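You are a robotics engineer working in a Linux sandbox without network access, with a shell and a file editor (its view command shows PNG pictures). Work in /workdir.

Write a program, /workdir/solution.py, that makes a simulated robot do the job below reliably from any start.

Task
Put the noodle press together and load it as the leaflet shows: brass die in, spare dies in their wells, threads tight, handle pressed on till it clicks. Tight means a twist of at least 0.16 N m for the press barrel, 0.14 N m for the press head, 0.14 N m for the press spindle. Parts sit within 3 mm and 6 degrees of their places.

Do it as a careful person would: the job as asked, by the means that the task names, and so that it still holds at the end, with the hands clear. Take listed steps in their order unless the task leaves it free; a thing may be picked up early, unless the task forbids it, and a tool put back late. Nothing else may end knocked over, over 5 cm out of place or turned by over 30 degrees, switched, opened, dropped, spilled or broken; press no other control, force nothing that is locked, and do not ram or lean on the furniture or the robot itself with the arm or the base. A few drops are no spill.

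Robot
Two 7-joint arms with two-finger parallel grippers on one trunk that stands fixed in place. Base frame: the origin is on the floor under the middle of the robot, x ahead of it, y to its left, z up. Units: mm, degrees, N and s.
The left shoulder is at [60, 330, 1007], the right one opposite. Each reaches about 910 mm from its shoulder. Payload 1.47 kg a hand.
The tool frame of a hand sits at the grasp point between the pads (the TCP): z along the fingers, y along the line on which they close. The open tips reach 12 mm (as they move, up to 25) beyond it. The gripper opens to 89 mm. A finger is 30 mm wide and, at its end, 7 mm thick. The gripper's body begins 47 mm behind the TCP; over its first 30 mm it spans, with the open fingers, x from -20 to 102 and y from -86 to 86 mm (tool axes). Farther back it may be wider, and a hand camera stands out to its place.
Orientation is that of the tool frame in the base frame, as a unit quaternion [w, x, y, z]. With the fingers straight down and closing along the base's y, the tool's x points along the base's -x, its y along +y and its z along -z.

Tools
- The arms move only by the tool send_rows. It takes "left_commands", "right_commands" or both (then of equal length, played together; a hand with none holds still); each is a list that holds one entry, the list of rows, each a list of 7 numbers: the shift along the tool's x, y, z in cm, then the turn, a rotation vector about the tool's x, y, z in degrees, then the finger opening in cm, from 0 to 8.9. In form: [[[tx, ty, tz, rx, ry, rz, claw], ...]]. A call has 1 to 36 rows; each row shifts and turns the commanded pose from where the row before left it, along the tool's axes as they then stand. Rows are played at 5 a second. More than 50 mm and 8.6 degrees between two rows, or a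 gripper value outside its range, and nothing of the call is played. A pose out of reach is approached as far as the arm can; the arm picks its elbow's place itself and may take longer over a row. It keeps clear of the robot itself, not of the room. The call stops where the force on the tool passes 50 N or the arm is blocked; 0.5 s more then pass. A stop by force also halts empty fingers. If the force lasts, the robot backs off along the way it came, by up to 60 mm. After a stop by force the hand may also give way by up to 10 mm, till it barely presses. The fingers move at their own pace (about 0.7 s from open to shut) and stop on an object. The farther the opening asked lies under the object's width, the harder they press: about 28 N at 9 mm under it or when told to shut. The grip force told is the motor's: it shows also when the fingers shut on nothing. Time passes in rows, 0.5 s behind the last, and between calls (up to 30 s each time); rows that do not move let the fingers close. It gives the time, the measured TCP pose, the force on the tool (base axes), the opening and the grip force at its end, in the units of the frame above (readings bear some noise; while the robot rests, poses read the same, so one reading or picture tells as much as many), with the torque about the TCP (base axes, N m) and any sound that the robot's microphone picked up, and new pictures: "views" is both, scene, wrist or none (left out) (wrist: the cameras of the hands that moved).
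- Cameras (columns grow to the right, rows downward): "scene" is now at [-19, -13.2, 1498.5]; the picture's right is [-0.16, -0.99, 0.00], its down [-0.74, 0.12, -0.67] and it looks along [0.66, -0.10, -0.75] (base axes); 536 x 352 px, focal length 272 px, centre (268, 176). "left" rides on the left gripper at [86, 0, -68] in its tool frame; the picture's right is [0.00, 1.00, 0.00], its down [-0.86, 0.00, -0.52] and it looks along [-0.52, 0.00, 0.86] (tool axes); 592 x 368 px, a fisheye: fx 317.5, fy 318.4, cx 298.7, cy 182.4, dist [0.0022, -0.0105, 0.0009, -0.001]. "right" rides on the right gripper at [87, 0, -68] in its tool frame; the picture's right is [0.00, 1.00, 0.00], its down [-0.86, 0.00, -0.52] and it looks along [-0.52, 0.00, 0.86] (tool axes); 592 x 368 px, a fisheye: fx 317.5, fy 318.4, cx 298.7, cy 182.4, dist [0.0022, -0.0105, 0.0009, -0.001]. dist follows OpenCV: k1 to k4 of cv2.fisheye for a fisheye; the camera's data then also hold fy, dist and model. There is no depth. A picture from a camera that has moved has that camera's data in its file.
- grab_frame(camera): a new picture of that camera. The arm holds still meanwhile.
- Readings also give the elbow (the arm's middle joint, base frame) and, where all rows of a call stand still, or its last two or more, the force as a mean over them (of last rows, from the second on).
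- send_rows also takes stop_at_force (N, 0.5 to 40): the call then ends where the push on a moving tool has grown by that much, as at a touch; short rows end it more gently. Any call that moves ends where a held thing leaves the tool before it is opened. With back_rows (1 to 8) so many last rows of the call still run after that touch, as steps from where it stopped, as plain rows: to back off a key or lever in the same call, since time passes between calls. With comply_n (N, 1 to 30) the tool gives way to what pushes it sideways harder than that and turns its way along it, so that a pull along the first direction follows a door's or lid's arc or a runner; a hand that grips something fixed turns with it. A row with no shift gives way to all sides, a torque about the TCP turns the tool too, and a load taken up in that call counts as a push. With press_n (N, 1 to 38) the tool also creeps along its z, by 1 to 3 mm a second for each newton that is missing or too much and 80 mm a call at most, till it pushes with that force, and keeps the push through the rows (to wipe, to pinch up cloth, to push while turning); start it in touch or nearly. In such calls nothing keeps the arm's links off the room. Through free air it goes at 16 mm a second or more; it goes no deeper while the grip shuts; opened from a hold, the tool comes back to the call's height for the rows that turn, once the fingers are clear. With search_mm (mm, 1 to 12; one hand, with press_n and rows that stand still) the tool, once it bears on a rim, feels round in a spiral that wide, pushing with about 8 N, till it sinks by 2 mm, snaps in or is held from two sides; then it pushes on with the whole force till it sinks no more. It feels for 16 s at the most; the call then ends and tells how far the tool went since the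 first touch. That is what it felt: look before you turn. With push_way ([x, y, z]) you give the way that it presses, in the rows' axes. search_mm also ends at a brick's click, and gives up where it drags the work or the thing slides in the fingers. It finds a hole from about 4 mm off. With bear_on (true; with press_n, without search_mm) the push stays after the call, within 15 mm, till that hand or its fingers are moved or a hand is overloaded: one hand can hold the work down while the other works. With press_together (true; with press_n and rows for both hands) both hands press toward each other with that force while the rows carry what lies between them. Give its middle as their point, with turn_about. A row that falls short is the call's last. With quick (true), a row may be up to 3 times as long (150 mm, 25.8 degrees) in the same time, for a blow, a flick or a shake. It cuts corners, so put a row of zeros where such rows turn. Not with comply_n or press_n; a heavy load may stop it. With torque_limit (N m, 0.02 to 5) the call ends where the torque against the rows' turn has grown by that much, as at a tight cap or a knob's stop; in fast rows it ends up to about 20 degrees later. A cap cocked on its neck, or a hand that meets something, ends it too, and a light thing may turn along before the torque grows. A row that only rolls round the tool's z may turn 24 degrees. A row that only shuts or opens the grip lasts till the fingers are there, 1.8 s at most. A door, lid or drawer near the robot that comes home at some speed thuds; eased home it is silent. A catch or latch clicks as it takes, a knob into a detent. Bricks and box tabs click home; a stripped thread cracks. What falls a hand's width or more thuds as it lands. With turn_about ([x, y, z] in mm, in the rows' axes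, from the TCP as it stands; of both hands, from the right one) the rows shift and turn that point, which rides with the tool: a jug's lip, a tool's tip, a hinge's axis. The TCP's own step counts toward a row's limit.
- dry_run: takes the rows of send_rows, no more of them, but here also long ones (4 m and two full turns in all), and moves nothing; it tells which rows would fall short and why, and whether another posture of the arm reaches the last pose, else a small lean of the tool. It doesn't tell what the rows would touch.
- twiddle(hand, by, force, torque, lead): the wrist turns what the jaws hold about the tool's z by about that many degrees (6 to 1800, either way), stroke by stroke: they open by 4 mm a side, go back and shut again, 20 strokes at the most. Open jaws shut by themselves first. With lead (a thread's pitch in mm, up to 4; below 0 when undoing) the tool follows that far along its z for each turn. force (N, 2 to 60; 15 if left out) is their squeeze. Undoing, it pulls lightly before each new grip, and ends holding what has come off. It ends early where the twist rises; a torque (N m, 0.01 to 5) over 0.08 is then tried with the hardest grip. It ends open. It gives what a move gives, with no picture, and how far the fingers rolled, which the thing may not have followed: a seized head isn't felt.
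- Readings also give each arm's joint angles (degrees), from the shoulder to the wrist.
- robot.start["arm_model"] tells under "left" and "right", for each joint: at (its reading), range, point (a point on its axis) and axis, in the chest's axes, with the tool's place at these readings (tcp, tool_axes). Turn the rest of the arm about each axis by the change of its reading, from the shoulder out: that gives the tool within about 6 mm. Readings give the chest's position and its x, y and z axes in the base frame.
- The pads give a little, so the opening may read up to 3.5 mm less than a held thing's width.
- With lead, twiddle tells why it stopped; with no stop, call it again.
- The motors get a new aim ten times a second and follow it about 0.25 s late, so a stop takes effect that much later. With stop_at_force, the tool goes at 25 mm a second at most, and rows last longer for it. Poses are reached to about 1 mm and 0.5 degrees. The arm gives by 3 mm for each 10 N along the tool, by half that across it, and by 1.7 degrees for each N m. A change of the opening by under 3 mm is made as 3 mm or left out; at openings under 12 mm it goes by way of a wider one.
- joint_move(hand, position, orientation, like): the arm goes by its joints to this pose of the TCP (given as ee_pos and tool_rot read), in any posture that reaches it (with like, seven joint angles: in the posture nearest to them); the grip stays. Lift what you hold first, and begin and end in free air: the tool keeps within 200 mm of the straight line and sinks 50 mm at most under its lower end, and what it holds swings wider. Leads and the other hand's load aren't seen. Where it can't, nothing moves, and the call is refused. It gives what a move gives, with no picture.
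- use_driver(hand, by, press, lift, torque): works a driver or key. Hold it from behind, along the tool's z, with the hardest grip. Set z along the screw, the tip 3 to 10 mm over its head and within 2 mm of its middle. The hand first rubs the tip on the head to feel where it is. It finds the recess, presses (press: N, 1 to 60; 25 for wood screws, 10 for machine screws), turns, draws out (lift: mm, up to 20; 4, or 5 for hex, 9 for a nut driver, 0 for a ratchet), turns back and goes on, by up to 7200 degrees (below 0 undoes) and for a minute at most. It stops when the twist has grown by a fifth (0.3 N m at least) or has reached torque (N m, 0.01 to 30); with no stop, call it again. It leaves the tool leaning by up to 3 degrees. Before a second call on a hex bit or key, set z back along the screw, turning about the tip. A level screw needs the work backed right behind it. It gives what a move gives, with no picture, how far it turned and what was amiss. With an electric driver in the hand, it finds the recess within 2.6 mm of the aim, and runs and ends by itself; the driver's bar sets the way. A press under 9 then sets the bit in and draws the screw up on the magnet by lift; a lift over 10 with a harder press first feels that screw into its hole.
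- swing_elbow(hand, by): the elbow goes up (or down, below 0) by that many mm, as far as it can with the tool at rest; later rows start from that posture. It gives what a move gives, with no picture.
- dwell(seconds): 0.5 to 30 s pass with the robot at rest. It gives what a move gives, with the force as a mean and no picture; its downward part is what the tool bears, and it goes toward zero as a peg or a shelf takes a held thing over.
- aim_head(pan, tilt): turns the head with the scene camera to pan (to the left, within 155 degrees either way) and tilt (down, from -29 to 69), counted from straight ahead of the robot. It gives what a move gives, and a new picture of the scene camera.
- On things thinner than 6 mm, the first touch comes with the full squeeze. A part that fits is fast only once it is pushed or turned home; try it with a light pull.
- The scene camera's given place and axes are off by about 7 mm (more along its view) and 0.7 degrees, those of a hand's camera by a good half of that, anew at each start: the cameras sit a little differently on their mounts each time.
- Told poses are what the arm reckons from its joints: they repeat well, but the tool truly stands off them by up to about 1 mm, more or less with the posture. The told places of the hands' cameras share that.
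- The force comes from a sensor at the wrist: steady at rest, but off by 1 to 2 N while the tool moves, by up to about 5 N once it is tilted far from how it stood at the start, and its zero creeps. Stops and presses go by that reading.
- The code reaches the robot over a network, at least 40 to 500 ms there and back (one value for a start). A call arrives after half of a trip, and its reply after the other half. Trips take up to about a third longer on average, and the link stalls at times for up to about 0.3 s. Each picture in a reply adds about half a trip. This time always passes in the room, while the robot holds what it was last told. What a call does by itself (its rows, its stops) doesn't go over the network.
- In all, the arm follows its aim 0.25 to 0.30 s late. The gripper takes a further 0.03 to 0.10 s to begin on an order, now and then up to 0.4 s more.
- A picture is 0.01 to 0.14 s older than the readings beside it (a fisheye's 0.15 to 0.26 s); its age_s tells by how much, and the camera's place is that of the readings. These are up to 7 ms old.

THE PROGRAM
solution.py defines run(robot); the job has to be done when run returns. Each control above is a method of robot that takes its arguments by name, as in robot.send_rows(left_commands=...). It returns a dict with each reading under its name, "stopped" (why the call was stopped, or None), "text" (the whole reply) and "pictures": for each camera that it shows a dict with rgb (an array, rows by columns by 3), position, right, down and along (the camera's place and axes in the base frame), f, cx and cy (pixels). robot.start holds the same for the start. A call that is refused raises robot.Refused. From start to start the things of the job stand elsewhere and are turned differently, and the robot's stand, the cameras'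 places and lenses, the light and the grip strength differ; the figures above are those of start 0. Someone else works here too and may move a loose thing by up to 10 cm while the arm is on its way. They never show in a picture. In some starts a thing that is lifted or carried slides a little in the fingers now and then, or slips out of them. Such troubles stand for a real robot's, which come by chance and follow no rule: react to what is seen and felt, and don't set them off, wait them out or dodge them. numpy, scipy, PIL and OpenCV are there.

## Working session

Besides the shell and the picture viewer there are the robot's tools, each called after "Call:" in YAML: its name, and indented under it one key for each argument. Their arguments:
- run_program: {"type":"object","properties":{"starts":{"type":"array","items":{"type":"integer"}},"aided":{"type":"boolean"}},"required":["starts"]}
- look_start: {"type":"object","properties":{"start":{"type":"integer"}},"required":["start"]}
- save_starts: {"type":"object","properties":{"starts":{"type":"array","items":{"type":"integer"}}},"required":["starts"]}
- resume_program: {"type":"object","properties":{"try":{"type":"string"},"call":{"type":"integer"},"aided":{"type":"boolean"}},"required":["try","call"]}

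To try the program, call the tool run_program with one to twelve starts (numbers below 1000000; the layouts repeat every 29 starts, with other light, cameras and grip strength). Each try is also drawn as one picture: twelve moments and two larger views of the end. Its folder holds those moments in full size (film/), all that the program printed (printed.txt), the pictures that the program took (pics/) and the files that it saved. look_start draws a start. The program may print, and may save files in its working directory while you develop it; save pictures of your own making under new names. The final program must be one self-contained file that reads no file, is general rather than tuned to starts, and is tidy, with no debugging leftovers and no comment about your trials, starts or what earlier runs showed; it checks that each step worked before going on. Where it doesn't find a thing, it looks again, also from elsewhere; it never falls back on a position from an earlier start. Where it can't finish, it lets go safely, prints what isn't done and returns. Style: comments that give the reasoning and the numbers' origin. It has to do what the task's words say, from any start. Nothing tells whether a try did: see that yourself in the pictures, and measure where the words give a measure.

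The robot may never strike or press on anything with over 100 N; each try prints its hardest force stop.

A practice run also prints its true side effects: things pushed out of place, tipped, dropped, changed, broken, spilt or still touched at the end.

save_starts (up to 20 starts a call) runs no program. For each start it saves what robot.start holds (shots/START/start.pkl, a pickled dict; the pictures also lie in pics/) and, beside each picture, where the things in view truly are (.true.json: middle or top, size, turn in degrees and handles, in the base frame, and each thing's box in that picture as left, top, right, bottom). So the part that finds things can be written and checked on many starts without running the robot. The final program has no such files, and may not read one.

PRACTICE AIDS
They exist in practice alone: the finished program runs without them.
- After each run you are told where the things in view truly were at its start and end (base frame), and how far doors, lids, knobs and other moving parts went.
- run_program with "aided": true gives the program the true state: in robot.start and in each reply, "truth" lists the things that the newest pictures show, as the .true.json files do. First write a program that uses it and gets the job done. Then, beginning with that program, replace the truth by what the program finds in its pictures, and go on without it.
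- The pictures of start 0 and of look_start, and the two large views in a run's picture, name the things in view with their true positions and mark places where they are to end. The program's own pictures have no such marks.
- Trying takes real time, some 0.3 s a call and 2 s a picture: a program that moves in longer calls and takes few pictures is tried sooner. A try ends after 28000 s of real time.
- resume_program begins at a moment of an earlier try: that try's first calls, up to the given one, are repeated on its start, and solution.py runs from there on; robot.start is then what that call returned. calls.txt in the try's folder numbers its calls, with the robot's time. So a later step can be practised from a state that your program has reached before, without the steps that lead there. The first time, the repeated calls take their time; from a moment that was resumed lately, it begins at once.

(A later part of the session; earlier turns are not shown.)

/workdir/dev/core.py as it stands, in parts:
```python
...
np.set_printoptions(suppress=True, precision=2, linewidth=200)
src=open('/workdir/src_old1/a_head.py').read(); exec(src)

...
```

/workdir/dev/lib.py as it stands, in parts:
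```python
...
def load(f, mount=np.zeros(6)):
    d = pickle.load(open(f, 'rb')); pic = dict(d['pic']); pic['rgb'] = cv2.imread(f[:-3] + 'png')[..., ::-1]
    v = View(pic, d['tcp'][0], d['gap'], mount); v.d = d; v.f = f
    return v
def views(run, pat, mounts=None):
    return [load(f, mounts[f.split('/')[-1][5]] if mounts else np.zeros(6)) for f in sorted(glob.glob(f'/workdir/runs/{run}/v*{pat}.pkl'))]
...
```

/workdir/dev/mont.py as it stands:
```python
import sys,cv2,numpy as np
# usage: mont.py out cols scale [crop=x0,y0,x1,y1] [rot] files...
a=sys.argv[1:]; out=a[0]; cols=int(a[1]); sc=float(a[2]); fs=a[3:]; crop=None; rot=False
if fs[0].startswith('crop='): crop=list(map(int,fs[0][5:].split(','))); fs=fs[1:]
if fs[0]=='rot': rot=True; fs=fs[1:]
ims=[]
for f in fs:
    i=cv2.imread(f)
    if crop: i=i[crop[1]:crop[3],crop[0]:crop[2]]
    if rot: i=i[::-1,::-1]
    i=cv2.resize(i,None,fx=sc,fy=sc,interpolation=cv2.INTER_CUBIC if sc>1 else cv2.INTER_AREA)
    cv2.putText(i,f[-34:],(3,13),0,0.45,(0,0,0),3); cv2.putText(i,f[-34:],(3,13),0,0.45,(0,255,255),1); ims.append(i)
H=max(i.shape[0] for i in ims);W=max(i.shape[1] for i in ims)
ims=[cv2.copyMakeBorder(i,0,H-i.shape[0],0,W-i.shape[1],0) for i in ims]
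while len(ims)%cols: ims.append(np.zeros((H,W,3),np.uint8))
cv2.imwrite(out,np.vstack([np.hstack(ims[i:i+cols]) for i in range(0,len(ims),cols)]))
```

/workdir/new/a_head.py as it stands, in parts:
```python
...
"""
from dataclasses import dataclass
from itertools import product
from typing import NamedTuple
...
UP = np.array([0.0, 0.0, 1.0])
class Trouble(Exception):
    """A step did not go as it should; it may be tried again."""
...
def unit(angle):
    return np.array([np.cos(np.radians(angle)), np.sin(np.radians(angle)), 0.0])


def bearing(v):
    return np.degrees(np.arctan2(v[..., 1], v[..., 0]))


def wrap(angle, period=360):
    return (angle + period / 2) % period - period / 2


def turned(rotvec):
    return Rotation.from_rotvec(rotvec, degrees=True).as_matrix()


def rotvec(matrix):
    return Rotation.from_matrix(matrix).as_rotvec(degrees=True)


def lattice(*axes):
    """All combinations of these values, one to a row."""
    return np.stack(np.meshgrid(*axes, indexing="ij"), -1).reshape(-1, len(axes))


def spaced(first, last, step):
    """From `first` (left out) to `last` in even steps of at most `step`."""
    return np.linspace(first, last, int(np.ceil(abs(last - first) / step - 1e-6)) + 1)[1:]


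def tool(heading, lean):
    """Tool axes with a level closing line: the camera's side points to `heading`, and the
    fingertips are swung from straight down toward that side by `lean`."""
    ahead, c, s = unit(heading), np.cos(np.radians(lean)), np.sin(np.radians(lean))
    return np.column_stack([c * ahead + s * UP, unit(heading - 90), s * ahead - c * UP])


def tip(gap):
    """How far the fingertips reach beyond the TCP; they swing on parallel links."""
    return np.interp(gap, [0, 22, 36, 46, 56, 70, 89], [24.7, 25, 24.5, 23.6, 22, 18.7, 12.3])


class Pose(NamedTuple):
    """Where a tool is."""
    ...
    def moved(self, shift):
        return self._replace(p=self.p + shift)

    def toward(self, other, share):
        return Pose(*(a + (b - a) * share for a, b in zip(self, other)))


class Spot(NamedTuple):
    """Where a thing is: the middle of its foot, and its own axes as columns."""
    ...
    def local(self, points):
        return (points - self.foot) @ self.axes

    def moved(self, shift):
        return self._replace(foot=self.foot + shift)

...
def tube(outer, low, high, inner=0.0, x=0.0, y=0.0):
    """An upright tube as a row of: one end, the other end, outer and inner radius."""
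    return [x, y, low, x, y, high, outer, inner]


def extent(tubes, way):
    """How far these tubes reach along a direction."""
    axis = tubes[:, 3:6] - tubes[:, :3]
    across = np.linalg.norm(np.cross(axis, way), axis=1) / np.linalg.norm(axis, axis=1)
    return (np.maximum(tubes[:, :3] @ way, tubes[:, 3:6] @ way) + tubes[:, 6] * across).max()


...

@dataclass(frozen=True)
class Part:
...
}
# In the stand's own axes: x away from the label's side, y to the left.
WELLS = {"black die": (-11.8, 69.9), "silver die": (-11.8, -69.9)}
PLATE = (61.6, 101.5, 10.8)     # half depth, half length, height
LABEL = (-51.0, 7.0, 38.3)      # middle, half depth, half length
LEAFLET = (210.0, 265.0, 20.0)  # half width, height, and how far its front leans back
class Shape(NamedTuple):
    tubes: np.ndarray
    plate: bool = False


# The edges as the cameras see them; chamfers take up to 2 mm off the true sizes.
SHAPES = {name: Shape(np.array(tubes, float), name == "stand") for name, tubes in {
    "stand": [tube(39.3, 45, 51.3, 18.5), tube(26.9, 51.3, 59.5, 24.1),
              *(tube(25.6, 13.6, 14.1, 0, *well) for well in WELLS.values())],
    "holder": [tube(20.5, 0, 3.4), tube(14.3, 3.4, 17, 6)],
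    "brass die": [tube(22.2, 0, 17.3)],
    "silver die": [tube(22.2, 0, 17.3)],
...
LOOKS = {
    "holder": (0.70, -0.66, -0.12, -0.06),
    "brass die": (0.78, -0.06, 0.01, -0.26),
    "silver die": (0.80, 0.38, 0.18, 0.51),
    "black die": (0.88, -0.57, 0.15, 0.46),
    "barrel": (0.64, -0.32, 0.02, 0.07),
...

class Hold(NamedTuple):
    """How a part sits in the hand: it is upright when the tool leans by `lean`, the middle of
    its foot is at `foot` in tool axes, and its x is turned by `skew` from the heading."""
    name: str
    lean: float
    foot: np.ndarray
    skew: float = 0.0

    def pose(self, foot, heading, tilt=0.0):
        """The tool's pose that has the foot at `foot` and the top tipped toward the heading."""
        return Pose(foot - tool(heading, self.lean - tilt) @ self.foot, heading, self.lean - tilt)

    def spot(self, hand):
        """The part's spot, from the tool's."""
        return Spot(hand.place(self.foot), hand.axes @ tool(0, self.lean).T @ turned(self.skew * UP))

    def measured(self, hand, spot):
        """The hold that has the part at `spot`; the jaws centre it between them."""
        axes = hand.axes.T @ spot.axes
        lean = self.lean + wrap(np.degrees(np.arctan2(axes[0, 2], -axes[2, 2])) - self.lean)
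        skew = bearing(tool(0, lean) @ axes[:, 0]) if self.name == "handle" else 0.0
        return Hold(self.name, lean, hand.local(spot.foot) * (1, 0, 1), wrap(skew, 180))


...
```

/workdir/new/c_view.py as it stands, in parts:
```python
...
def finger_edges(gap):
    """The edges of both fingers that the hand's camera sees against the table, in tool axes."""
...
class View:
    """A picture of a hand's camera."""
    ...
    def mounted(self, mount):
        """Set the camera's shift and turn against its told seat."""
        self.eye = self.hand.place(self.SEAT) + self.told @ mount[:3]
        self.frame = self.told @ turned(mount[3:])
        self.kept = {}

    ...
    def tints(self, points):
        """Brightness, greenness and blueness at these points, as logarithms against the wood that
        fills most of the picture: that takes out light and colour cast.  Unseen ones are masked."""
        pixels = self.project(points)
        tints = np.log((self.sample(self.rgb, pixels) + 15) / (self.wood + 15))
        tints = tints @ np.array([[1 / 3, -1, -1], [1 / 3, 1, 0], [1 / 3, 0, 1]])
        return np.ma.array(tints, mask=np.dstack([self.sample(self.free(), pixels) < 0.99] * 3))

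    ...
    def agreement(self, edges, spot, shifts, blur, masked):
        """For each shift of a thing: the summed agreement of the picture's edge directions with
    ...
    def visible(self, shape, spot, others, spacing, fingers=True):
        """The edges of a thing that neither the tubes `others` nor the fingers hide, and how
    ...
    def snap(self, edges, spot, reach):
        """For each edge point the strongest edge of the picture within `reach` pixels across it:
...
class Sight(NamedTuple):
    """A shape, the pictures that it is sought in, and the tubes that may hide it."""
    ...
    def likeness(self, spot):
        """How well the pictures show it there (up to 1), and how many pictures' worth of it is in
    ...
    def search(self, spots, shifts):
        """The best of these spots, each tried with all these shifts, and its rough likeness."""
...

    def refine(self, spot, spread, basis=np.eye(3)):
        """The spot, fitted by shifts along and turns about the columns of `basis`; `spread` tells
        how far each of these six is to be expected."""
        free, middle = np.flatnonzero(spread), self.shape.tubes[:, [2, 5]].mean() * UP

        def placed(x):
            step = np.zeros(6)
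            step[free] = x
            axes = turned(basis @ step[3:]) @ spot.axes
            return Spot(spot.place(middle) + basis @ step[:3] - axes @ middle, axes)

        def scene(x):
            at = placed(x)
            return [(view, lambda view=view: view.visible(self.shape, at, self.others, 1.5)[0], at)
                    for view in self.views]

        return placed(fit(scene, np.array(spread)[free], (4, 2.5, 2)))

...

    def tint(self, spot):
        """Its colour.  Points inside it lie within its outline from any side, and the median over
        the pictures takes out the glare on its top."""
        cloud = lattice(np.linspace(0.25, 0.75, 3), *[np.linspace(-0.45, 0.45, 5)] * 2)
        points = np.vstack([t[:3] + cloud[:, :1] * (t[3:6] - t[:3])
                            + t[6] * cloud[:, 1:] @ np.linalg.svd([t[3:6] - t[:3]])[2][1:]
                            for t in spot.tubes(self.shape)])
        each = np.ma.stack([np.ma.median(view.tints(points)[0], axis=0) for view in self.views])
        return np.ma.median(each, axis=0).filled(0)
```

```bash
cd /workdir; sed -n '/def viewpoint/,/def put_headings/p' solution.py; python3 - <<'EOF'
import pickle
s=pickle.load(open('/workdir/shots/0/start.pkl','rb')) if __import__('os').path.exists('/workdir/shots/0/start.pkl') else None
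print(s.keys() if s else None)
EOF
cat runs/025_start21/log.txt | tail -8 | cut -c1-220; tail -5 runs/025_start0/log.txt | cut -c1-220; cat runs/025_start0/printed.txt; tail -3 runs/025_start0/calls.txt | cut -c1-300
```

```text
    def viewpoint(self, arm, point, distance, swing=0, lean=20):
        """A pose that has `point` a little above the middle of the picture, off the fingers."""
        for more in range(0, 50, 5):
            heading = arm.radial(point) + swing
            axes = tool(heading, lean + more)
            camera = point - distance * axes @ (-0.45, 0, 0.89)
            pose = Pose(camera - axes @ (86, 0, -68), heading, lean + more)
            if arm.reaches(pose) and self.bench.clearance(pose, hand_balls(89)) > 20:
                return pose
        return None

    # ---- finding things ----

    def survey(self):
        """Both cameras look down on their halves of the table."""
        views = []
        for arm in self.arms:
            self.use(arm)
            for y in (350, 190, 30):
                pose = Pose(self.bench.point((600, arm.sign * y - 50), 265), 0.0, 38.0)
                self.travel(arm, pose, gap=89)
                views.append(arm.look("survey"))
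        self.eyes.scan(views)

    def calibrate(self, arm):
        """Views of the stand from several sides and heights fix the camera's true mounting."""
        self.use(arm)
        views = []
        for distance, swing, lean in ((300, 0, 15), (240, 60, 25), (220, 20, 45), (215, 0, 15), (240, -60, 25)):
            pose = self.viewpoint(arm, self.bench.point(self.bench.axis, 10), distance, swing, lean)
            if pose is not None:
                self.travel(arm, pose, gap=60)
                views.append(arm.look("calibrate"))
        self.eyes.calibrate(arm, views)

    # ---- planning ----

    def put_headings(self, arm, hold):
dict_keys(['stopped', 'text', 't', 'left_ee_pos', 'left_tool_rot', 'left_contact_force', 'left_torque', 'left_finger_gap', 'left_finger_force', 'left_joint angles', 'left_elbow', 'right_ee_pos', 'right_tool_rot', 'right_contact_force', 'right_torque', 'right_finger_gap', 'right_finger_force', 'right_joint angles', 'right_elbow', 'chest position', 'chest axes', 'head pan, tilt', 'pictures', 'arm_model'])
   v039_r_hover_piston TRUE [607.0, -295.0, 747.0] yaw -89.0 tilt 0 [735.0, 759.0] 
gripped piston t249 r h3 l16 d[0.  0.1 0.2] F[-0.4  0.2  0.1] Tz-0.01 g45.5/28.0 45.5  
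   v040_r_gripped_piston TRUE [607.0, -295.0, 747.0] yaw -89.0 tilt 0 [735.0, 759.0] 
lifted piston t251 r h4 l16 d[0. 0. 0.] F[-0.6  0.  -0.4] Tz-0.01 g45.5/27.7  
   v041_r_lifted_piston TRUE [607.0, -295.0, 775.0] yaw -89.0 tilt 1 [763.0, 787.0] true-believed [-0.19 -0.15 -0.01]
trouble piston t254 r h22 l16 d[0. 0. 0.] F[-0.4  0.3  0.1] Tz-0.02 g0.0/21.5 stopped in row 12 (right hand): the held thing left the tool; the comm thud
   v042_r_trouble_piston TRUE [576.0, -11.0, 758.0] yaw -125.0 tilt 90 [729.0, 787.0] true-believed [-147.27   54.04 -154.7 ]
   v043_r_after_piston TRUE [577.0, -9.0, 758.0] yaw -125.0 tilt 90 [730.0, 785.0] 
   v077_r_gripped_silver_die TRUE [547.0, -282.0, 744.0] yaw -118.0 tilt 0 [735.0, 753.0] 
lifted silver die t783 r h-94 l-25 d[0. 0. 0.] F[ 0.5 -0.1 -0.4] Tz0.03 g46.1/28.0  
   v078_r_lifted_silver_die TRUE [547.0, -282.0, 771.0] yaw -118.0 tilt 0 [762.0, 780.0] true-believed [-1.12 -0.53 -0.2 ]
trouble silver die t783 r h-94 l-25 d[0. 0. 0.] F[ 0.5 -0.1 -0.4] Tz0.03 g46.1/28.0  
   v079_r_trouble_silver_die TRUE [547.0, -282.0, 771.0] yaw -118.0 tilt 0 [762.0, 780.0] true-believed [-1.12 -0.53 -0.2 ]
silver die: no free way for the left hand
silver die: no free way for the right hand
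468 782.8 s send_rows
469 782.9 s grab_frame
470 783.0 s grab_frame
```

```bash
cd /workdir/runs; python3 ../dev/mont.py /tmp/m.png 2 1.2 025_start21/v042*.png 025_start21/v043*.png 026_start25/v001*.png 024_start25/v002*.png
```

```text
(no output)
```

View /tmp/m.png

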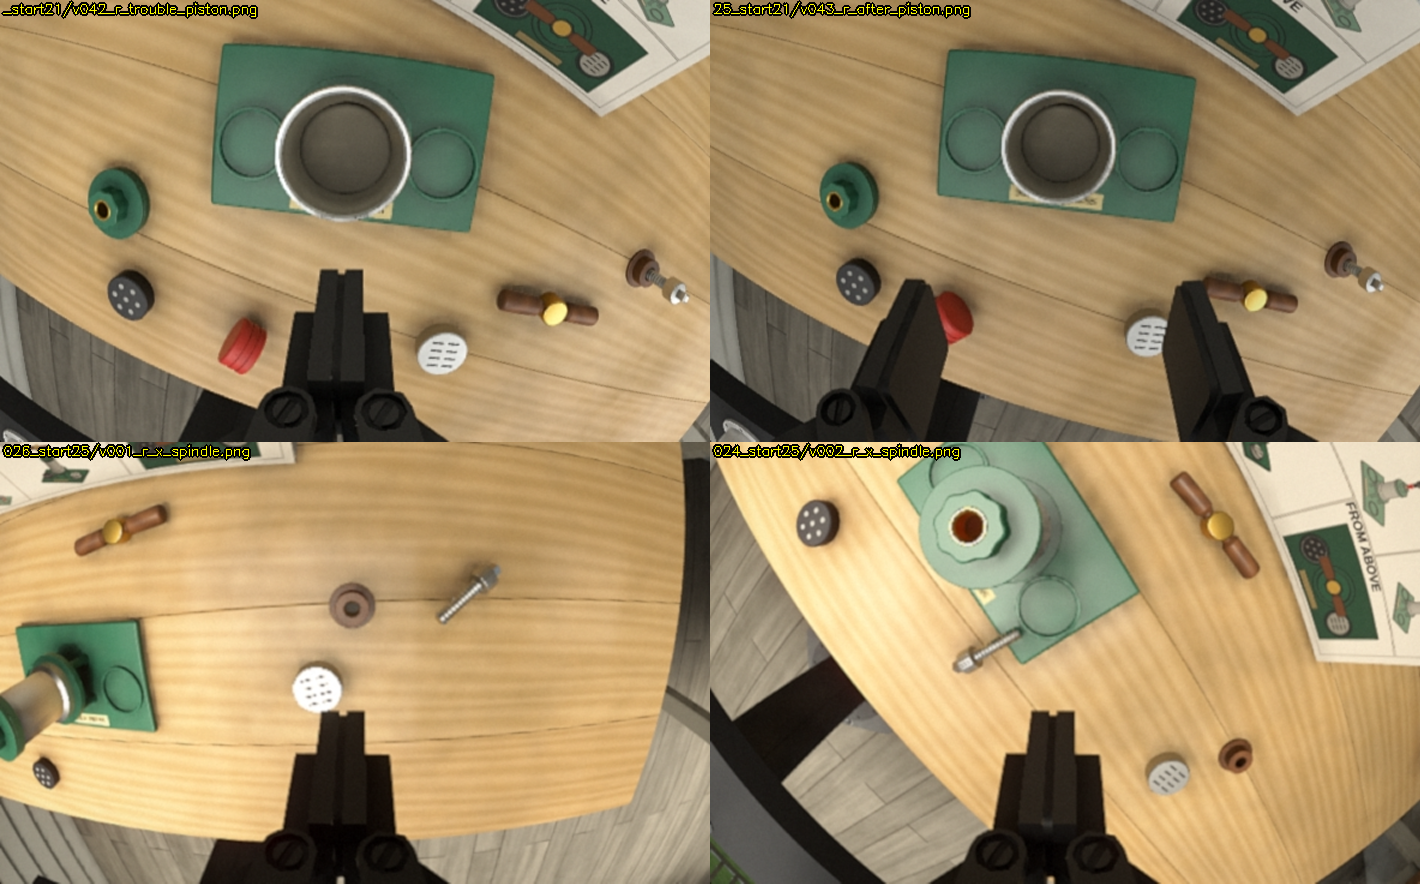

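```bash
cd /workdir/new; cp a_head.py /tmp/a_head_old.py; python3 - <<'EOF'
s=open('a_head.py').read()
s=s.replace("from dataclasses import dataclass\n","")
a=s.index("@dataclass(frozen=True)"); b=s.index("# In the stand's own axes")
s=s[:a]+'''class Part(NamedTuple):
    name: str
    height: float
    width: float        # between the pads
    band: tuple         # the heights between which it has that width
    low: float          # at the press no finger may reach below this height over its foot
    rim: float          # height of the opening that its foot enters
    rest: float         # height of its foot when the hand has put it in
    home: float         # height of its foot in the finished press
    lies: tuple         # the tilts at which it can lie when it has fallen
    pitch: float = 0    # of its right-hand thread
    tight: float = 0    # twist that the task asks for


# In the leaflet's order.  `low` keeps the fingers off the rim that the part enters, off the
# head's disc and off the spindle's holder.  Dough and piston slide the last way by themselves.
PARTS = {row[0]: Part(*row) for row in [
    ("brass die", 18, 46, (0, 18), 6, 60, 55, 52, (90,)),
    ("barrel", 90, 54, (11, 90), 52, 60, 58, 52, (94,), 3, 0.16),
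    ("dough", 44, 43, (0, 44), 24, 142, 121, 70, (90,)),
    ("piston", 24, 46, (0, 24), 11, 142, 133, 114, (90,)),
    ("head", 32, 34, (14, 32), 15.5, 142, 139, 133, (90, 130, 180), 3, 0.14),
    ("spindle", 76, 22, (49, 64), 40, 166, 158, 138, (84,), 4, 0.14),
    ("handle", 20, 26, (0, 20), 3, 214, 203, 202, ()),
    ("black die", 18, 46, (0, 18), 6, 15, 13, 13, (90,)),
    ("silver die", 18, 46, (0, 18), 6, 15, 13, 13, (90,)),
]}
'''+s[b:]
a=s.index("class Hold(NamedTuple)")
s=s[:a]+'''def resting(name, under, way, tilt):
    """The spot of a thing that rests with its middle over the point `under`."""
    spot = Spot.at(np.zeros(3), way, tilt)
    rise = extent(spot.tubes(SHAPES[name]), -UP) + 0.8 * (tilt > 0)     # for the chamfers
    return spot.moved(under - spot.place(SHAPES[name].middle) * (1, 1, 0) + rise * UP)


class Hold(NamedTuple):
    """How a part sits in the hand: it is upright when the tool leans by `lean`, the middle of
    its foot is at `foot` in tool axes, and its x is turned by `skew` from the heading."""
    part: Part
    lean: float
    foot: np.ndarray
    skew: float = 0.0

    @classmethod
    def planned(cls, part, lean, tilt=0.0):
        """The hold in which the pads cover most of the part's band, or None.  The fingertips stay
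        above `low`, and off the table while the part lies tilted; the part stays off the palm."""
        end, up, down = tip(part.width), tool(0, lean)[2], -tool(0, lean - tilt)[2]
        tubes = Spot(np.zeros(3), tool(0, lean).T).tubes(SHAPES[part.name])
        feet = lattice(np.arange(-30, 30.1, 0.5), [0], end + np.arange(-35, 15, 0.5)) - np.mean(part.band) * up
        x, _, z = (feet[:, None] + np.linspace(*part.band, 15)[:, None] * up).T
        cover = np.sqrt(np.clip(np.min([15 - np.abs(x), end - z, z - end + 35], axis=0), 0, 15)).mean(0)
        corners = np.array([(-15, 0, end), (15, 0, end)])
        cover *= (corners @ up).min() - feet @ up >= part.low
        cover *= (corners @ down).max() + 1.5 <= feet @ down + extent(tubes, down)
        cover *= extent(tubes, -UP) - feet[:, 2] < 42
        enough = cover.max() * np.ptp(part.band) > 10       # as 6 mm of it, 3 mm inside the pad
        return cls(part, lean, feet[cover.argmax()]) if enough else None

    def pose(self, foot, heading, tilt=0.0):
        """The tool's pose that has the foot at `foot` and the top tipped toward the heading."""
        return Pose(foot - tool(heading, self.lean - tilt) @ self.foot, heading, self.lean - tilt)

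    def spot(self, hand):
        """The part's spot, from the tool's."""
        return Spot(hand.place(self.foot), hand.axes @ tool(0, self.lean).T @ turned(self.skew * UP))

    def measured(self, hand, spot):
        """The hold that has the part at `spot`; the jaws centre it between them."""
        axes = hand.axes.T @ spot.axes
        lean = self.lean + wrap(np.degrees(np.arctan2(axes[0, 2], -axes[2, 2])) - self.lean)
        skew = bearing(tool(0, lean) @ axes[:, 0]) if self.part.name == "handle" else 0.0
        return Hold(self.part, lean, hand.local(spot.foot) * (1, 0, 1), wrap(skew, 180))

    def balls(self):
        """The part as balls (x, y, z, radius) in tool axes."""
        spot, balls = self.spot(Spot(np.zeros(3), np.eye(3))), []
        for row in spot.tubes(SHAPES[self.part.name]):
            a, b, radius = row[:3], row[3:6], min(row[6], 8)
            ring = np.array([unit(angle)[:2] for angle in range(0, 360, 60)]) @ np.linalg.svd([b - a])[2][1:]
            inset = (b - a) * min(radius / np.linalg.norm(b - a), 0.5)
            balls += [[*(end + (row[6] - radius) * out), radius + 1]
                      for end in (a + inset, b - inset) for out in (ring if row[6] > 11 else ring[:1] * 0)]
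        return np.array(balls)


def hand_balls(gap):
    """The hand as balls (x, y, z, radius) in tool axes: fingers, links, body, camera, wrist."""
    half, end = gap / 2, tip(gap)
    side = [(x, half + r, end - back, r) for x in (-11.5, 0, 11.5)
            for back, r in ((3.5, 3.5), (14, 6), (26, 6), (38, 7))]
    side += [(0, half + 18, end - 55, 15), (0, max(half + 32, 46), -54, 16)]
    side += [(0, 26, z, r) for z, r in ((-76, 30), (-105, 34), (-130, 37))]
    side += [(-45, 10, -92, 14), (-45, 10, -112, 14), (0, 14, -172, 40)]
    middle = [(93, 0, -82, 21), (60, 0, -110, 14), (0, 0, -205, 48), (0, 0, -255, 70)]
    return np.array(side + [(x, -y, z, r) for x, y, z, r in side] + middle, float)


class Bench:
    """What is known of the table: the things on it, and how far the press has grown."""

    def __init__(self):
        self.table = 735.0      # only a first guess; the calibration measures it
        self.stand = None
        self.leaflet = None     # the middle of its lower front edge, with x pointing behind it
        self.loose = {}         # the spots of what lies about
        self.fitted = {}        # the spots of the parts that are in, in the stand's axes

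    def point(self, x, y, height=0.0):
        return np.array([x, y, self.table + height])

    def level(self, table):
        shift = (table - self.table) * UP
        self.table, self.stand = table, self.stand.moved(shift)
        self.loose = {name: spot.moved(shift) for name, spot in self.loose.items()}

    def target(self, name, height):
        return self.stand.place((*WELLS.get(name, (0, 0)), height))

    def fit(self, name, height, way=0.0):
        self.fitted[name] = Spot.at((*WELLS.get(name, (0, 0)), height), way - self.stand.way)
        self.loose.pop(name, None)

    def press(self):
        """The stand with all that is screwed to it."""
        return Shape(np.vstack([SHAPES["stand"].tubes] + [
            spot.tubes(SHAPES[name]) for name, spot in self.fitted.items() if PARTS[name].pitch]), True)

    def tubes(self, *skip):
        """All that is round, but for the things named."""
        tubes = [np.zeros((0, 8))]
        tubes += [spot.tubes(SHAPES[name]) for name, spot in self.loose.items() if name not in skip]
        if self.stand is not None:
            tubes += [self.stand.tubes(Shape(spot.tubes(SHAPES[name])))
                      for name, spot in self.fitted.items() if not PARTS[name].pitch and name not in skip]
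            if "stand" not in skip:
                tubes.append(self.stand.tubes(self.press()))
        return np.vstack(tubes)

    def floor(self, point):
        """The height of what a thing at this point lies on."""
        on_plate = (np.abs(self.stand.local(point))[:2] < PLATE[:2]).all()
        return self.table + on_plate * (PLATE[2] + 1)

    def room(self, points, *skip):
        """The distance from each point to the nearest thing on the table, up to 110 mm."""
        room = np.full(len(points), 110.0)
        tubes = self.tubes(*skip)
        if self.stand is not None:
            tubes = np.vstack([tubes, self.stand.tubes(Shape(np.array([tube(40, 0, 45)])))])    # its legs
            beyond = np.abs(self.stand.local(points)) - PLATE - UP
            room = np.minimum(room, np.linalg.norm(np.maximum(beyond, 0), axis=1) + np.minimum(beyond.max(1), 0))
        middles, halves = (tubes[:, :3] + tubes[:, 3:6]) / 2, (tubes[:, 3:6] - tubes[:, :3]) / 2
        for middle, half, radius in zip(middles, halves, tubes[:, 6]):
            length, offset = np.linalg.norm(half), points - middle
            square = np.einsum("ij,ij->i", offset, offset)
            near = np.flatnonzero(square < (room + length + radius + 2) ** 2)
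            along = offset[near] @ half / length
            beside, over = np.sqrt(np.abs(square[near] - along ** 2)) - radius - 0.5, np.abs(along) - length - 1
            gap = np.where(np.minimum(beside, over) > 0, np.hypot(beside, over), np.maximum(beside, over))
            room[near] = np.minimum(room[near], gap)
        if self.leaflet is not None:
            (x, y, z), (half, height, slope) = self.leaflet.local(points).T, LEAFLET
            front = z * np.sin(np.radians(slope)) - x * np.cos(np.radians(slope))
            room = np.minimum(room, np.max([front, np.abs(y) - half - 10, z - height], axis=0))
        return room

    def clearance(self, pose, balls, *skip):
        """The least distance from these balls to the things, for each place in `pose`.  The table
        counts only for the hand's bulk: fingers and load are meant to come down to it."""
        centres = np.atleast_2d(pose.p)[:, None] + balls[:, :3] @ pose.axes.T
        room = self.room(centres.reshape(-1, 3), *skip).reshape(centres.shape[:2])
        room = np.where(balls[:, 3] > 10, np.minimum(room, centres[..., 2] - self.table), room)
        return (room - balls[:, 3]).min(1)
'''
s=s.replace('''    tubes: np.ndarray
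    plate: bool = False
''','''    tubes: np.ndarray
    plate: bool = False

    @property
    def middle(self):
        return (self.tubes[:, 2].min() + self.tubes[:, 5].max()) / 2 * UP
''')
open('a_head.py','w').write(s)

s=open('c_view.py').read()
a=s.index("    def refine(self, spot"); b=s.index("    def tint(self")
s=s[:a]+'''    def stepped(self, spot, shift, turn):
        """The spot, shifted and then turned about the upright line through its middle."""
        axes = turned(turn * UP) @ spot.axes
        return Spot(spot.place(self.shape.middle) + shift - axes @ self.shape.middle, axes)

    def refine(self, spot, spread):
        """The spot, fitted in x, y, z and turn; `spread` tells how far each is to be expected."""
        free = np.flatnonzero(spread)

        def placed(x):
            step = np.zeros(4)
            step[free] = x
            return self.stepped(spot, step[:3], step[3])

        def scene(x):
            at = placed(x)
            return [(view, lambda view=view: view.visible(self.shape, at, self.others, 1.5)[0], at)
                    for view in self.views]

        return placed(fit(scene, np.array(spread)[free], (4, 2.5, 2)))

    def track(self, spot, span, spread, turns=(0,)):
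        """Search level within `span`, at each of these turns, then refine."""
        steps = np.linspace(-span, span, 2 * min(span, 14) + 1)
        spots = [self.stepped(spot, 0, turn) for turn in turns]
        return self.refine(self.search(spots, lattice(steps, steps, [0]))[0], spread)

'''+s[b:]
open('c_view.py','w').write(s)
EOF
cat > b_arm.py <<'EOF'


# ---------------------------------------------------------------- the arms

class Arm:
    # By the arm model the wrist lies 247 mm behind the TCP and 76 mm off the tool's axis, and is
    # at most 649 mm from the shoulder.  The last 15 mm are slow and soft, so they are not used.
    STRETCH = 634
    ROLL = 155      # the last joint turns 175 degrees either way from the arm's own plane

    def __init__(self, robot, side):
        self.robot, self.side = robot, side
        self.sign = 1 if side == "left" else -1
        start = robot.start
        self.shoulder = (np.array(start["chest position"]) + np.array(start["chest axes"]).T
                         @ start["arm_model"][side]["point"][0])
        self.mount = None       # the camera's shift and turn against its told seat
        self.hold = None
        self.heard = []
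        self.take(start)
        self.gap = self.read("finger_gap")
        self.sync()

    def take(self, reply):
        self.reply = reply
        if reply.get("heard"):
            self.heard.append(str(reply["heard"]))

    def read(self, key):
        return np.array(self.reply[f"{self.side}_{key}"], float)

    def force(self):
        """The mean over the still rows where the last call had them."""
        return self.read("mean force" if f"{self.side}_mean force" in self.reply else "contact_force")

    def twist(self, point):
        """Torque on the tool about the upright line through this point."""
        return self.read("torque")[2] + np.cross((self.read("ee_pos") - point) / 1000, self.force())[2]

    def hand(self):
        w, x, y, z = self.read("tool_rot")
        return Spot(self.read("ee_pos"), Rotation.from_quat([x, y, z, w]).as_matrix())

    def sync(self):
        """Count further rows from the measured pose, which cancels the arm's sag."""
        self.aim = self.hand()

    def radial(self, point):
        return bearing(point - self.shoulder)

    def posed(self, hand):
        heading = self.radial(hand.foot) + wrap(bearing(hand.axes[:, 1]) + 90 - self.radial(hand.foot))
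        return Pose(hand.foot, heading, np.degrees(np.arctan2(hand.axes[2, 0], -hand.axes[2, 2])))

    def now(self):
        return self.posed(self.hand())

    def aimed(self):
        return self.posed(self.aim)

    def holds(self):
        """Whether the part is still between the jaws."""
        return (self.hold is not None and self.read("finger_force") > 0.8
                and abs(self.read("finger_gap") - self.hold.part.width + 2) < 5)

    def reaches(self, pose):
        """For each place in `pose`."""
        z = pose.axes[:, 2]
        wrist = pose.p - 247 * z - self.shoulder
        stretch = np.hypot(wrist @ z, np.linalg.norm(np.cross(wrist, z), axis=-1) - 76)
        return (stretch <= self.STRETCH) & (np.abs(pose.heading - self.radial(pose.p)) <= self.ROLL)

    def play(self, poses, gap=None, rest=0, **options):
        """One row for each pose, then `rest` still rows.  Returns why it stopped, or None."""
        self.gap = self.gap if gap is None else gap
        rows, (p, axes) = [], self.aim
        for pose in poses:
            # The robot rounds shifts to 0.1 mm; rounding here keeps that from adding up.
            shift = np.round(axes.T @ (pose.p - p), 1)
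            turn = np.round(rotvec(axes.T @ pose.axes), 2)
            rows.append([*(shift / 10).tolist(), *turn.tolist(), float(self.gap) / 10])
            p, axes = p + axes @ shift, axes @ turned(turn)
        rows += [[0.0] * 6 + [float(self.gap) / 10]] * rest
        self.aim = Spot(p, axes)
        for first in range(0, len(rows), 36):
            commands = {f"{self.side}_commands": [rows[first:first + 36]]}
            self.take(self.robot.send_rows(**commands, **options))
            if self.reply["stopped"]:
                self.sync()
                break
        return self.reply["stopped"]

    def move(self, *ways, step=45, rest=1, **options):
        """Through these poses, in rows of at most `step` mm and 8 degrees."""
        ways, poses = [self.aimed(), *ways], []
        for a, b in zip(ways, ways[1:]):
            rows = max(np.linalg.norm(b.p - a.p) / step, np.hypot(b.heading - a.heading, b.lean - a.lean) / 8)
            poses += [a.toward(b, share) for share in spaced(0, 1, 1 / max(rows, 1))]
        return self.play(poses, rest=rest, **options)

    def go(self, *ways, **options):
        """A move through free air.  It has to arrive, and with its load."""
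        stopped = self.move(*ways, rest=2, **options)
        off = np.linalg.norm(self.hand().foot - ways[-1].p)
        self.sync()
        if self.hold is not None and not self.holds():
            raise Trouble(f"the {self.hold.part.name} slipped out of the {self.side} hand")
        if stopped or off > 6:
            raise Trouble(f"the {self.side} hand did not arrive ({stopped or f'{off:.0f} mm off'})")

    def settle(self, pose):
        """Take out what the last move left, down to the joints' dead band."""
        for _ in range(2):
            self.sync()
            if np.linalg.norm(self.aim.foot - pose.p) > 0.5:
                self.move(pose)

    def grip(self, gap):
        self.play([], gap=gap, rest=3)

    def unwind(self, pose):
        """Go by the joints, into the posture with the elbow up and the last joint mid-range."""
        x, y, z, w = Rotation.from_matrix(pose.axes).as_quat().tolist()
        radial = float(self.radial(pose.p))
        like = [-self.sign * radial, 35, 0, 90, 0, 55, self.sign * (pose.heading - radial)]
        self.take(self.robot.joint_move(hand=self.side, position=pose.p.tolist(),
                                        orientation=[w, x, y, z], like=[float(a) for a in like]))
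        self.sync()

    def look(self):
        picture = self.robot.grab_frame(camera=self.side)["pictures"][self.side]
        mount = np.zeros(6) if self.mount is None else self.mount
        return View(picture, self.hand().foot, float(self.read("finger_gap")), mount)


def route(bench, arm, goal, gap):
    """The cheapest way to `goal`, on a grid that is strung along the straight way.  Every step
    costs its length times a toll.  The toll keeps 30 mm from things; it keeps an empty hand above
    the tallest loose part, and a load low and back from the table's edge, in case it falls."""
    start, hold = arm.now(), arm.hold
    balls = np.vstack([hand_balls(hold.part.width), hold.balls()]) if hold else hand_balls(max(arm.gap, gap))
    ahead = (goal.p - start.p) * (1, 1, 0)
    turn = np.hypot(goal.heading - start.heading, goal.lean - start.lean)
    line = [start.toward(goal, share) for share in
            np.linspace(0, 1, int(max(np.linalg.norm(ahead) / (20 if hold else 30), turn / 7, 2)) + 2)]
    side = unit(bearing(ahead) + 90 if np.linalg.norm(ahead) > 60 else arm.radial(start.p))
    offsets = lattice(np.arange(-6, 7), np.arange(-16, 17)) @ np.array([23 * side, 14 * UP])
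    centre = len(offsets) // 2
    toll, room = np.full((2, len(line), len(offsets)), np.inf)
    for i, pose in enumerate(line):
        pose = pose.moved(offsets)
        height = pose.p[:, 2] + (balls[:, :3] @ pose.axes[2] - balls[:, 3]).min() - bench.table
        usable = arm.reaches(pose) & (height > 8) & (height < 310)
        usable[centre] |= i in (0, len(line) - 1)
        pose, height = pose._replace(p=pose.p[usable]), height[usable]
        room[i, usable] = free = bench.clearance(pose, balls)
        toll[i, usable] = 1 + (np.maximum(30 - free, 0) / 6) ** 2 + 300 * (free < 3) + (
            height / 60 + (np.maximum(25 - height, 0) / 5) ** 2
            + np.maximum(min(start.p[0], goal.p[0]) - pose.p[:, 0], 0) / 10
            if hold else np.maximum(110 - height, 0) / 25)

    shape, toll, room = (len(line), 13, 33), toll.ravel(), room.ravel()
    points = (np.array([pose.p for pose in line])[:, None] + offsets).reshape(-1, 3)
    nodes = np.flatnonzero(np.isfinite(toll))
    reached = np.array(np.unravel_index(nodes, shape)).T[:, None] + lattice((0, 1), (-1, 0, 1), (-1, 0, 1))
    inside = ((reached >= 0) & (reached < shape)).all(2)
    a, b = nodes[np.nonzero(inside)[0]], np.ravel_multi_index(reached[inside].T, shape)
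    cost = (np.linalg.norm(points[a] - points[b], axis=1) + 3) * (toll[a] + toll[b])
    _, before = dijkstra(coo_matrix((cost, (a, b)), (len(toll),) * 2), indices=centre, return_predecessors=True)
    path = [len(toll) - 1 - centre]
    while before[path[0]] >= 0:
        path.insert(0, before[path[0]])
    if path[0] != centre or room[path].min() < min(3, room[centre] - 2, room[path[-1]] - 2):
        raise Trouble(f"no free way for the {arm.side} hand")
    ways = np.array([[*points[node], *line[node // len(offsets)][1:]] for node in path])
    ways[1:-1] = (ways[:-2] + 2 * ways[1:-1] + ways[2:]) / 4    # round off the grid's corners
    return [Pose(way[:3], *way[3:]) for way in ways[1:]]
EOF
cat > d_eyes.py <<'EOF'


def stamp(image, cell, pattern, ways):
    """Where on a map, and turned to which of `ways`, a pattern fits best: (score, row, column, way).
    The pattern is a sum of boxes (middle x, half x, half y, weight)."""
    size = int(max(np.hypot(abs(x) + dx, dy) for x, dx, dy, _ in pattern) / cell)
    around = lattice(*[np.arange(-size, size + 1) * cell] * 2, [0])
    best = []
    for way in ways:
        x, y, _ = (around @ turned(way * UP)).T
        kernel = sum(weight * ((np.abs(x - middle) < dx) & (np.abs(y) < dy))
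                     for middle, dx, dy, weight in pattern).reshape(2 * size + 1, -1)
        scores = cv2.filter2D(np.float32(image), -1, kernel / kernel[kernel > 0].sum(),
                              borderType=cv2.BORDER_CONSTANT)
        best.append((scores.max(), *np.unravel_index(scores.argmax(), scores.shape), way))
    return max(best)


class Eyes:
    """Keeps the bench up to date from pictures."""
    CELL = 3.0      # of the chart, which covers all of the table that the hands reach
    XS, YS = np.arange(400, 1100, CELL), np.arange(-720, 720, CELL)
    SEEN = 0.3      # a likeness halfway between a thing's and that of the bare table

    def __init__(self, bench):
        self.bench = bench
        self.fallen = set()     # parts that need not be upright on the table any more

    # ---- the cameras ----

    @staticmethod
    def seat(views):
        """A camera's shift from its told seat, by where it sees its own fingers."""
        shifts = lattice(np.arange(-8, 8.1), np.arange(-8, 8.1), np.arange(-12, 12.1, 1.5))
        scores = sum(view.agreement(finger_edges(view.gap)[::3], view.hand, -shifts @ view.told.T, 2, False)[0]
                     for view in views)

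        def mount(x):
            return np.r_[shifts[scores.argmax()] + x, 0, 0, 0]

        def scene(x):
            for view in views:
                view.mounted(mount(x))
            return [(view, lambda view=view: finger_edges(view.gap), view.hand) for view in views]

        x = fit(scene, (5, 5, 5), (5, 3, 2))
        scene(x)
        return mount(x)

    def calibrate(self, views, mount):
        """The camera's mount and the stand's spot that suit the fingers and the stand in all of
        these views.  The spreads are those that the robot's description gives."""
        shape, stand, others = self.bench.press(), self.bench.stand, self.bench.tubes("stand")
        found = []
        for view in views:
            sight = Sight(shape, [view], others)
            own = sight.track(stand, 12, (3, 3, 3, 1))
            if sight.likeness(own)[0] < self.SEEN + 0.1:
                raise Trouble("the stand is no longer where it was")
            found += [view.snap(view.visible(shape, own, others, 2)[0], own, 2),
                      view.snap(finger_edges(view.gap), view.hand, 2)]

        def scene(x):
            at, rows = Spot.at(stand.foot + x[6:9], stand.way + x[9]), []
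            for view in views:
                view.mounted(mount + x[:6])
                rows += [(view, lambda view=view: view.visible(shape, at, others, 2)[0], at),
                         (view, lambda view=view: finger_edges(view.gap), view.hand)]
            return rows

        x = fit(scene, (3, 3, 3, 0.5, 0.5, 0.5, 5, 5, 5, 1), (12, 3, 2, 2), found)
        at = scene(x)[0][2]
        if min(Sight(shape, [view], others).likeness(at)[0] for view in views) < self.SEEN + 0.1:
            raise Trouble("the views of the stand do not agree")
        return mount + x[:6], at

    # ---- the whole table ----

    def survey(self, views):
        """The pictures are laid on the table's plane; their median is a chart of its colours."""
        bench = self.bench
        points = lattice(self.XS, self.YS, [bench.table + 7]).reshape(len(self.XS), len(self.YS), 3)
        chart = np.ma.median(np.ma.stack([view.tints(points) for view in views]), axis=0).filled(0)
        points = points - 7 * UP

        # The leaflet is a white card, so a long straight border between wood and white.
        score, *cell, way = stamp(np.sign(chart[..., 2] - 0.15), self.CELL,
                                  [(15, 15, LEAFLET[0], 1), (-15, 15, LEAFLET[0], -1)], range(-45, 46))
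        bench.leaflet = Spot.at(points[tuple(cell)], way) if score > 1.2 else None      # of at most 2

        # The stand is a green plate with wood all round it and a pale label on one side.
        sight = Sight(bench.press(), views, np.zeros((0, 8)))
        _, *cell, way = stamp(chart[..., 1] > 0.35, self.CELL, [
            (0, PLATE[0] + 12, PLATE[1] + 12, -1), (0, *PLATE[:2], 2), (*LABEL, -2)], range(-180, 180, 3))
        guesses = [Spot.at(points[tuple(cell)], way)] + [bench.stand] * (bench.stand is not None)
        stand = max((sight.track(guess, 8, (3, 3, 0, 3)) for guess in guesses),
                    key=lambda spot: sight.likeness(spot)[0])
        if sight.likeness(stand)[0] < self.SEEN:
            raise Trouble("the stand is not to be seen")
        bench.stand = stand

        # Whatever else stands out from the wood around it may be a part.
        ground = cv2.medianBlur(np.uint8(np.clip(chart * 100 + 128, 0, 255)), 45) / 100 - 1.28
        relief = cv2.GaussianBlur(np.linalg.norm((chart - ground) * (0.6, 1, 1), axis=2), (0, 0), 2)
        peaks = points[(relief == cv2.dilate(relief, np.ones((15, 15)))) & (relief > 0.08)]
        self.find_parts(views, peaks[(peaks[:, 0] > 470) & (peaks[:, 0] < 1000)])

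    def rate(self, name, sight, spot):
        """About 1 for a thing that shows its usual share of edges and has its usual colour."""
        usual, *colour = LOOKS[name]
        off = np.linalg.norm((sight.tint(spot) - colour) * (0.5, 1, 1)) / (0.7 + np.linalg.norm(colour))
        return sight.likeness(spot)[0] / usual - off

    def find_parts(self, views, places):
        bench, kept = self.bench, {}
        for name, spot in bench.loose.items():
            sight = Sight(SHAPES[name], views, bench.tubes(name))
            spot = sight.track(spot, 5, (2, 2, 0, 3 * self.oblong(name, spot)))
            if self.rate(name, sight, spot) > 0.55:
                kept[name] = spot
        bench.loose = kept
        wanted = [name for name in LOOKS if name not in kept and name not in bench.fitted]
        places = list(places[bench.room(places + 8 * UP) > 0])
        if self.fallen & set(wanted):
            places += list(bench.stand.place(lattice((-30, 30), (-68, 68), [PLATE[2] + 1])))

        found, others = [], bench.tubes()
        shifts = lattice(*[np.arange(-36, 37, 3.0)] * 2, [0])   # a peak may lie at a part's end
        for name, place in product(wanted, places):
            near = sorted(views, key=lambda view: np.linalg.norm(view.eye - place))[:4]
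            for tilt in (0,) * (name != "spindle") + (PARTS[name].lies if name in self.fallen else ()):
                ways = range(0, 360, 12) if tilt % 180 else range(0, 180, 12) if name == "handle" else [0]
                spot, rough = Sight(SHAPES[name], near, others).search(
                    [resting(name, place, way, tilt) for way in ways], shifts)
                if rough > 0.4 * LOOKS[name][0] and abs(bench.floor(spot.place(SHAPES[name].middle)) - place[2]) < 1:
                    sight = Sight(SHAPES[name], views, others)
                    spot = sight.refine(spot, (3, 3, 0, 5 * self.oblong(name, spot)))
                    found.append((self.rate(name, sight, spot), name, spot))
        # The surest first; nothing can lie where something else has been found.
        best = {}
        for score, name, spot in sorted(found, key=lambda row: -row[0]):
            if score > 0.3 and name not in best and bench.room(spot.place([SHAPES[name].middle]))[0] > 4:
                best[name], bench.loose[name] = score, spot

        # The spindle only stands in its holder, and a part may have fallen onto its own opening.
        for name in wanted:
            spots = [bench.loose["holder"]] if name == "spindle" and "holder" in bench.loose else []
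            if name in self.fallen:
                part = PARTS[name]
                spots += [Spot.at(bench.target(name, height))
                          for height in (part.rest if part.pitch else part.home, part.rim)]
            for spot in spots:
                sight = Sight(SHAPES[name], views, bench.tubes(name))
                spot = sight.track(spot, 5, (2, 2, 0, 5 * self.oblong(name, spot)),
                                   range(0, 180, 12) if name == "handle" else [0])
                score = sight.likeness(spot)[0] / LOOKS[name][0]
                if score > best.get(name, 0.45):
                    best[name], bench.loose[name] = score, spot

    # ---- single things, from close by ----

    @staticmethod
    def oblong(name, spot):
        """Whether it can be seen which way the thing points."""
        return name == "handle" or 1 < spot.tilt < 179

    def locate(self, view, name, span):
        """A loose part's spot, and its likeness there."""
        spot, shape = self.bench.loose[name], SHAPES[name]
        oblong = self.oblong(name, spot)
        if name == "spindle" and abs(spot.foot[2] - self.bench.table) < 1:
            shape = Shape(np.vstack([shape.tubes, SHAPES["holder"].tubes]))     # which shows better
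        sight = Sight(shape, [view], self.bench.tubes(name, "holder"))
        spot = sight.track(spot, span, (3, 3, 0, 5 * oblong), range(-42, 43, 7) if oblong else [0])
        return spot, sight.likeness(spot)[0]

    def refit(self, view, hold=None):
        """Measure the press anew, from where the hand works on it."""
        bench = self.bench
        others = bench.tubes("stand")
        if hold is not None:
            others = np.vstack([others, hold.spot(view.hand).tubes(SHAPES[hold.part.name])])
        sight = Sight(bench.press(), [view], others)
        stand = sight.track(bench.stand, 8, (3, 3, 0, 1))
        if sight.likeness(stand)[0] < self.SEEN:
            raise Trouble("the press is no longer where it was")
        bench.stand = stand

    def slide(self, view, hold):
        """The hold as it is now.  One picture tells nothing of depth, so this rests on a part
        sliding downward; what is under 1.5 mm is the picture's own doubt."""
        name, spot = hold.part.name, hold.spot(view.hand)
        sight = Sight(SHAPES[name], [view], np.zeros((0, 8)))
        found = sight.search([spot], np.arange(-12, 4, 0.5)[:, None] * UP)[0]
        found = sight.refine(found, (0, 0, 3, 3 * (name == "handle")))
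        if sight.likeness(found)[0] < 0.5 * self.SEEN:
            raise Trouble(f"the {name} has shifted in the hand")
        return hold.measured(view.hand, found) if abs(found.foot[2] - spot.foot[2]) > 1.5 else hold

    def seated(self, view, name):
        """Whether a fitted part is seen in its place."""
        bench = self.bench
        own = bench.fitted[name]
        spot = Spot(bench.stand.place(own.foot), bench.stand.axes @ own.axes)
        sight = Sight(SHAPES[name], [view], bench.tubes(name))
        found = sight.track(spot, 4, (1, 1, 0, 5 * (name == "handle")), range(-24, 25, 8) if name == "handle" else [0])
        return sight.likeness(found)[0] > 0.7 * self.SEEN and np.linalg.norm(found.foot - spot.foot) < 3
EOF
```

```text
(no output)
```

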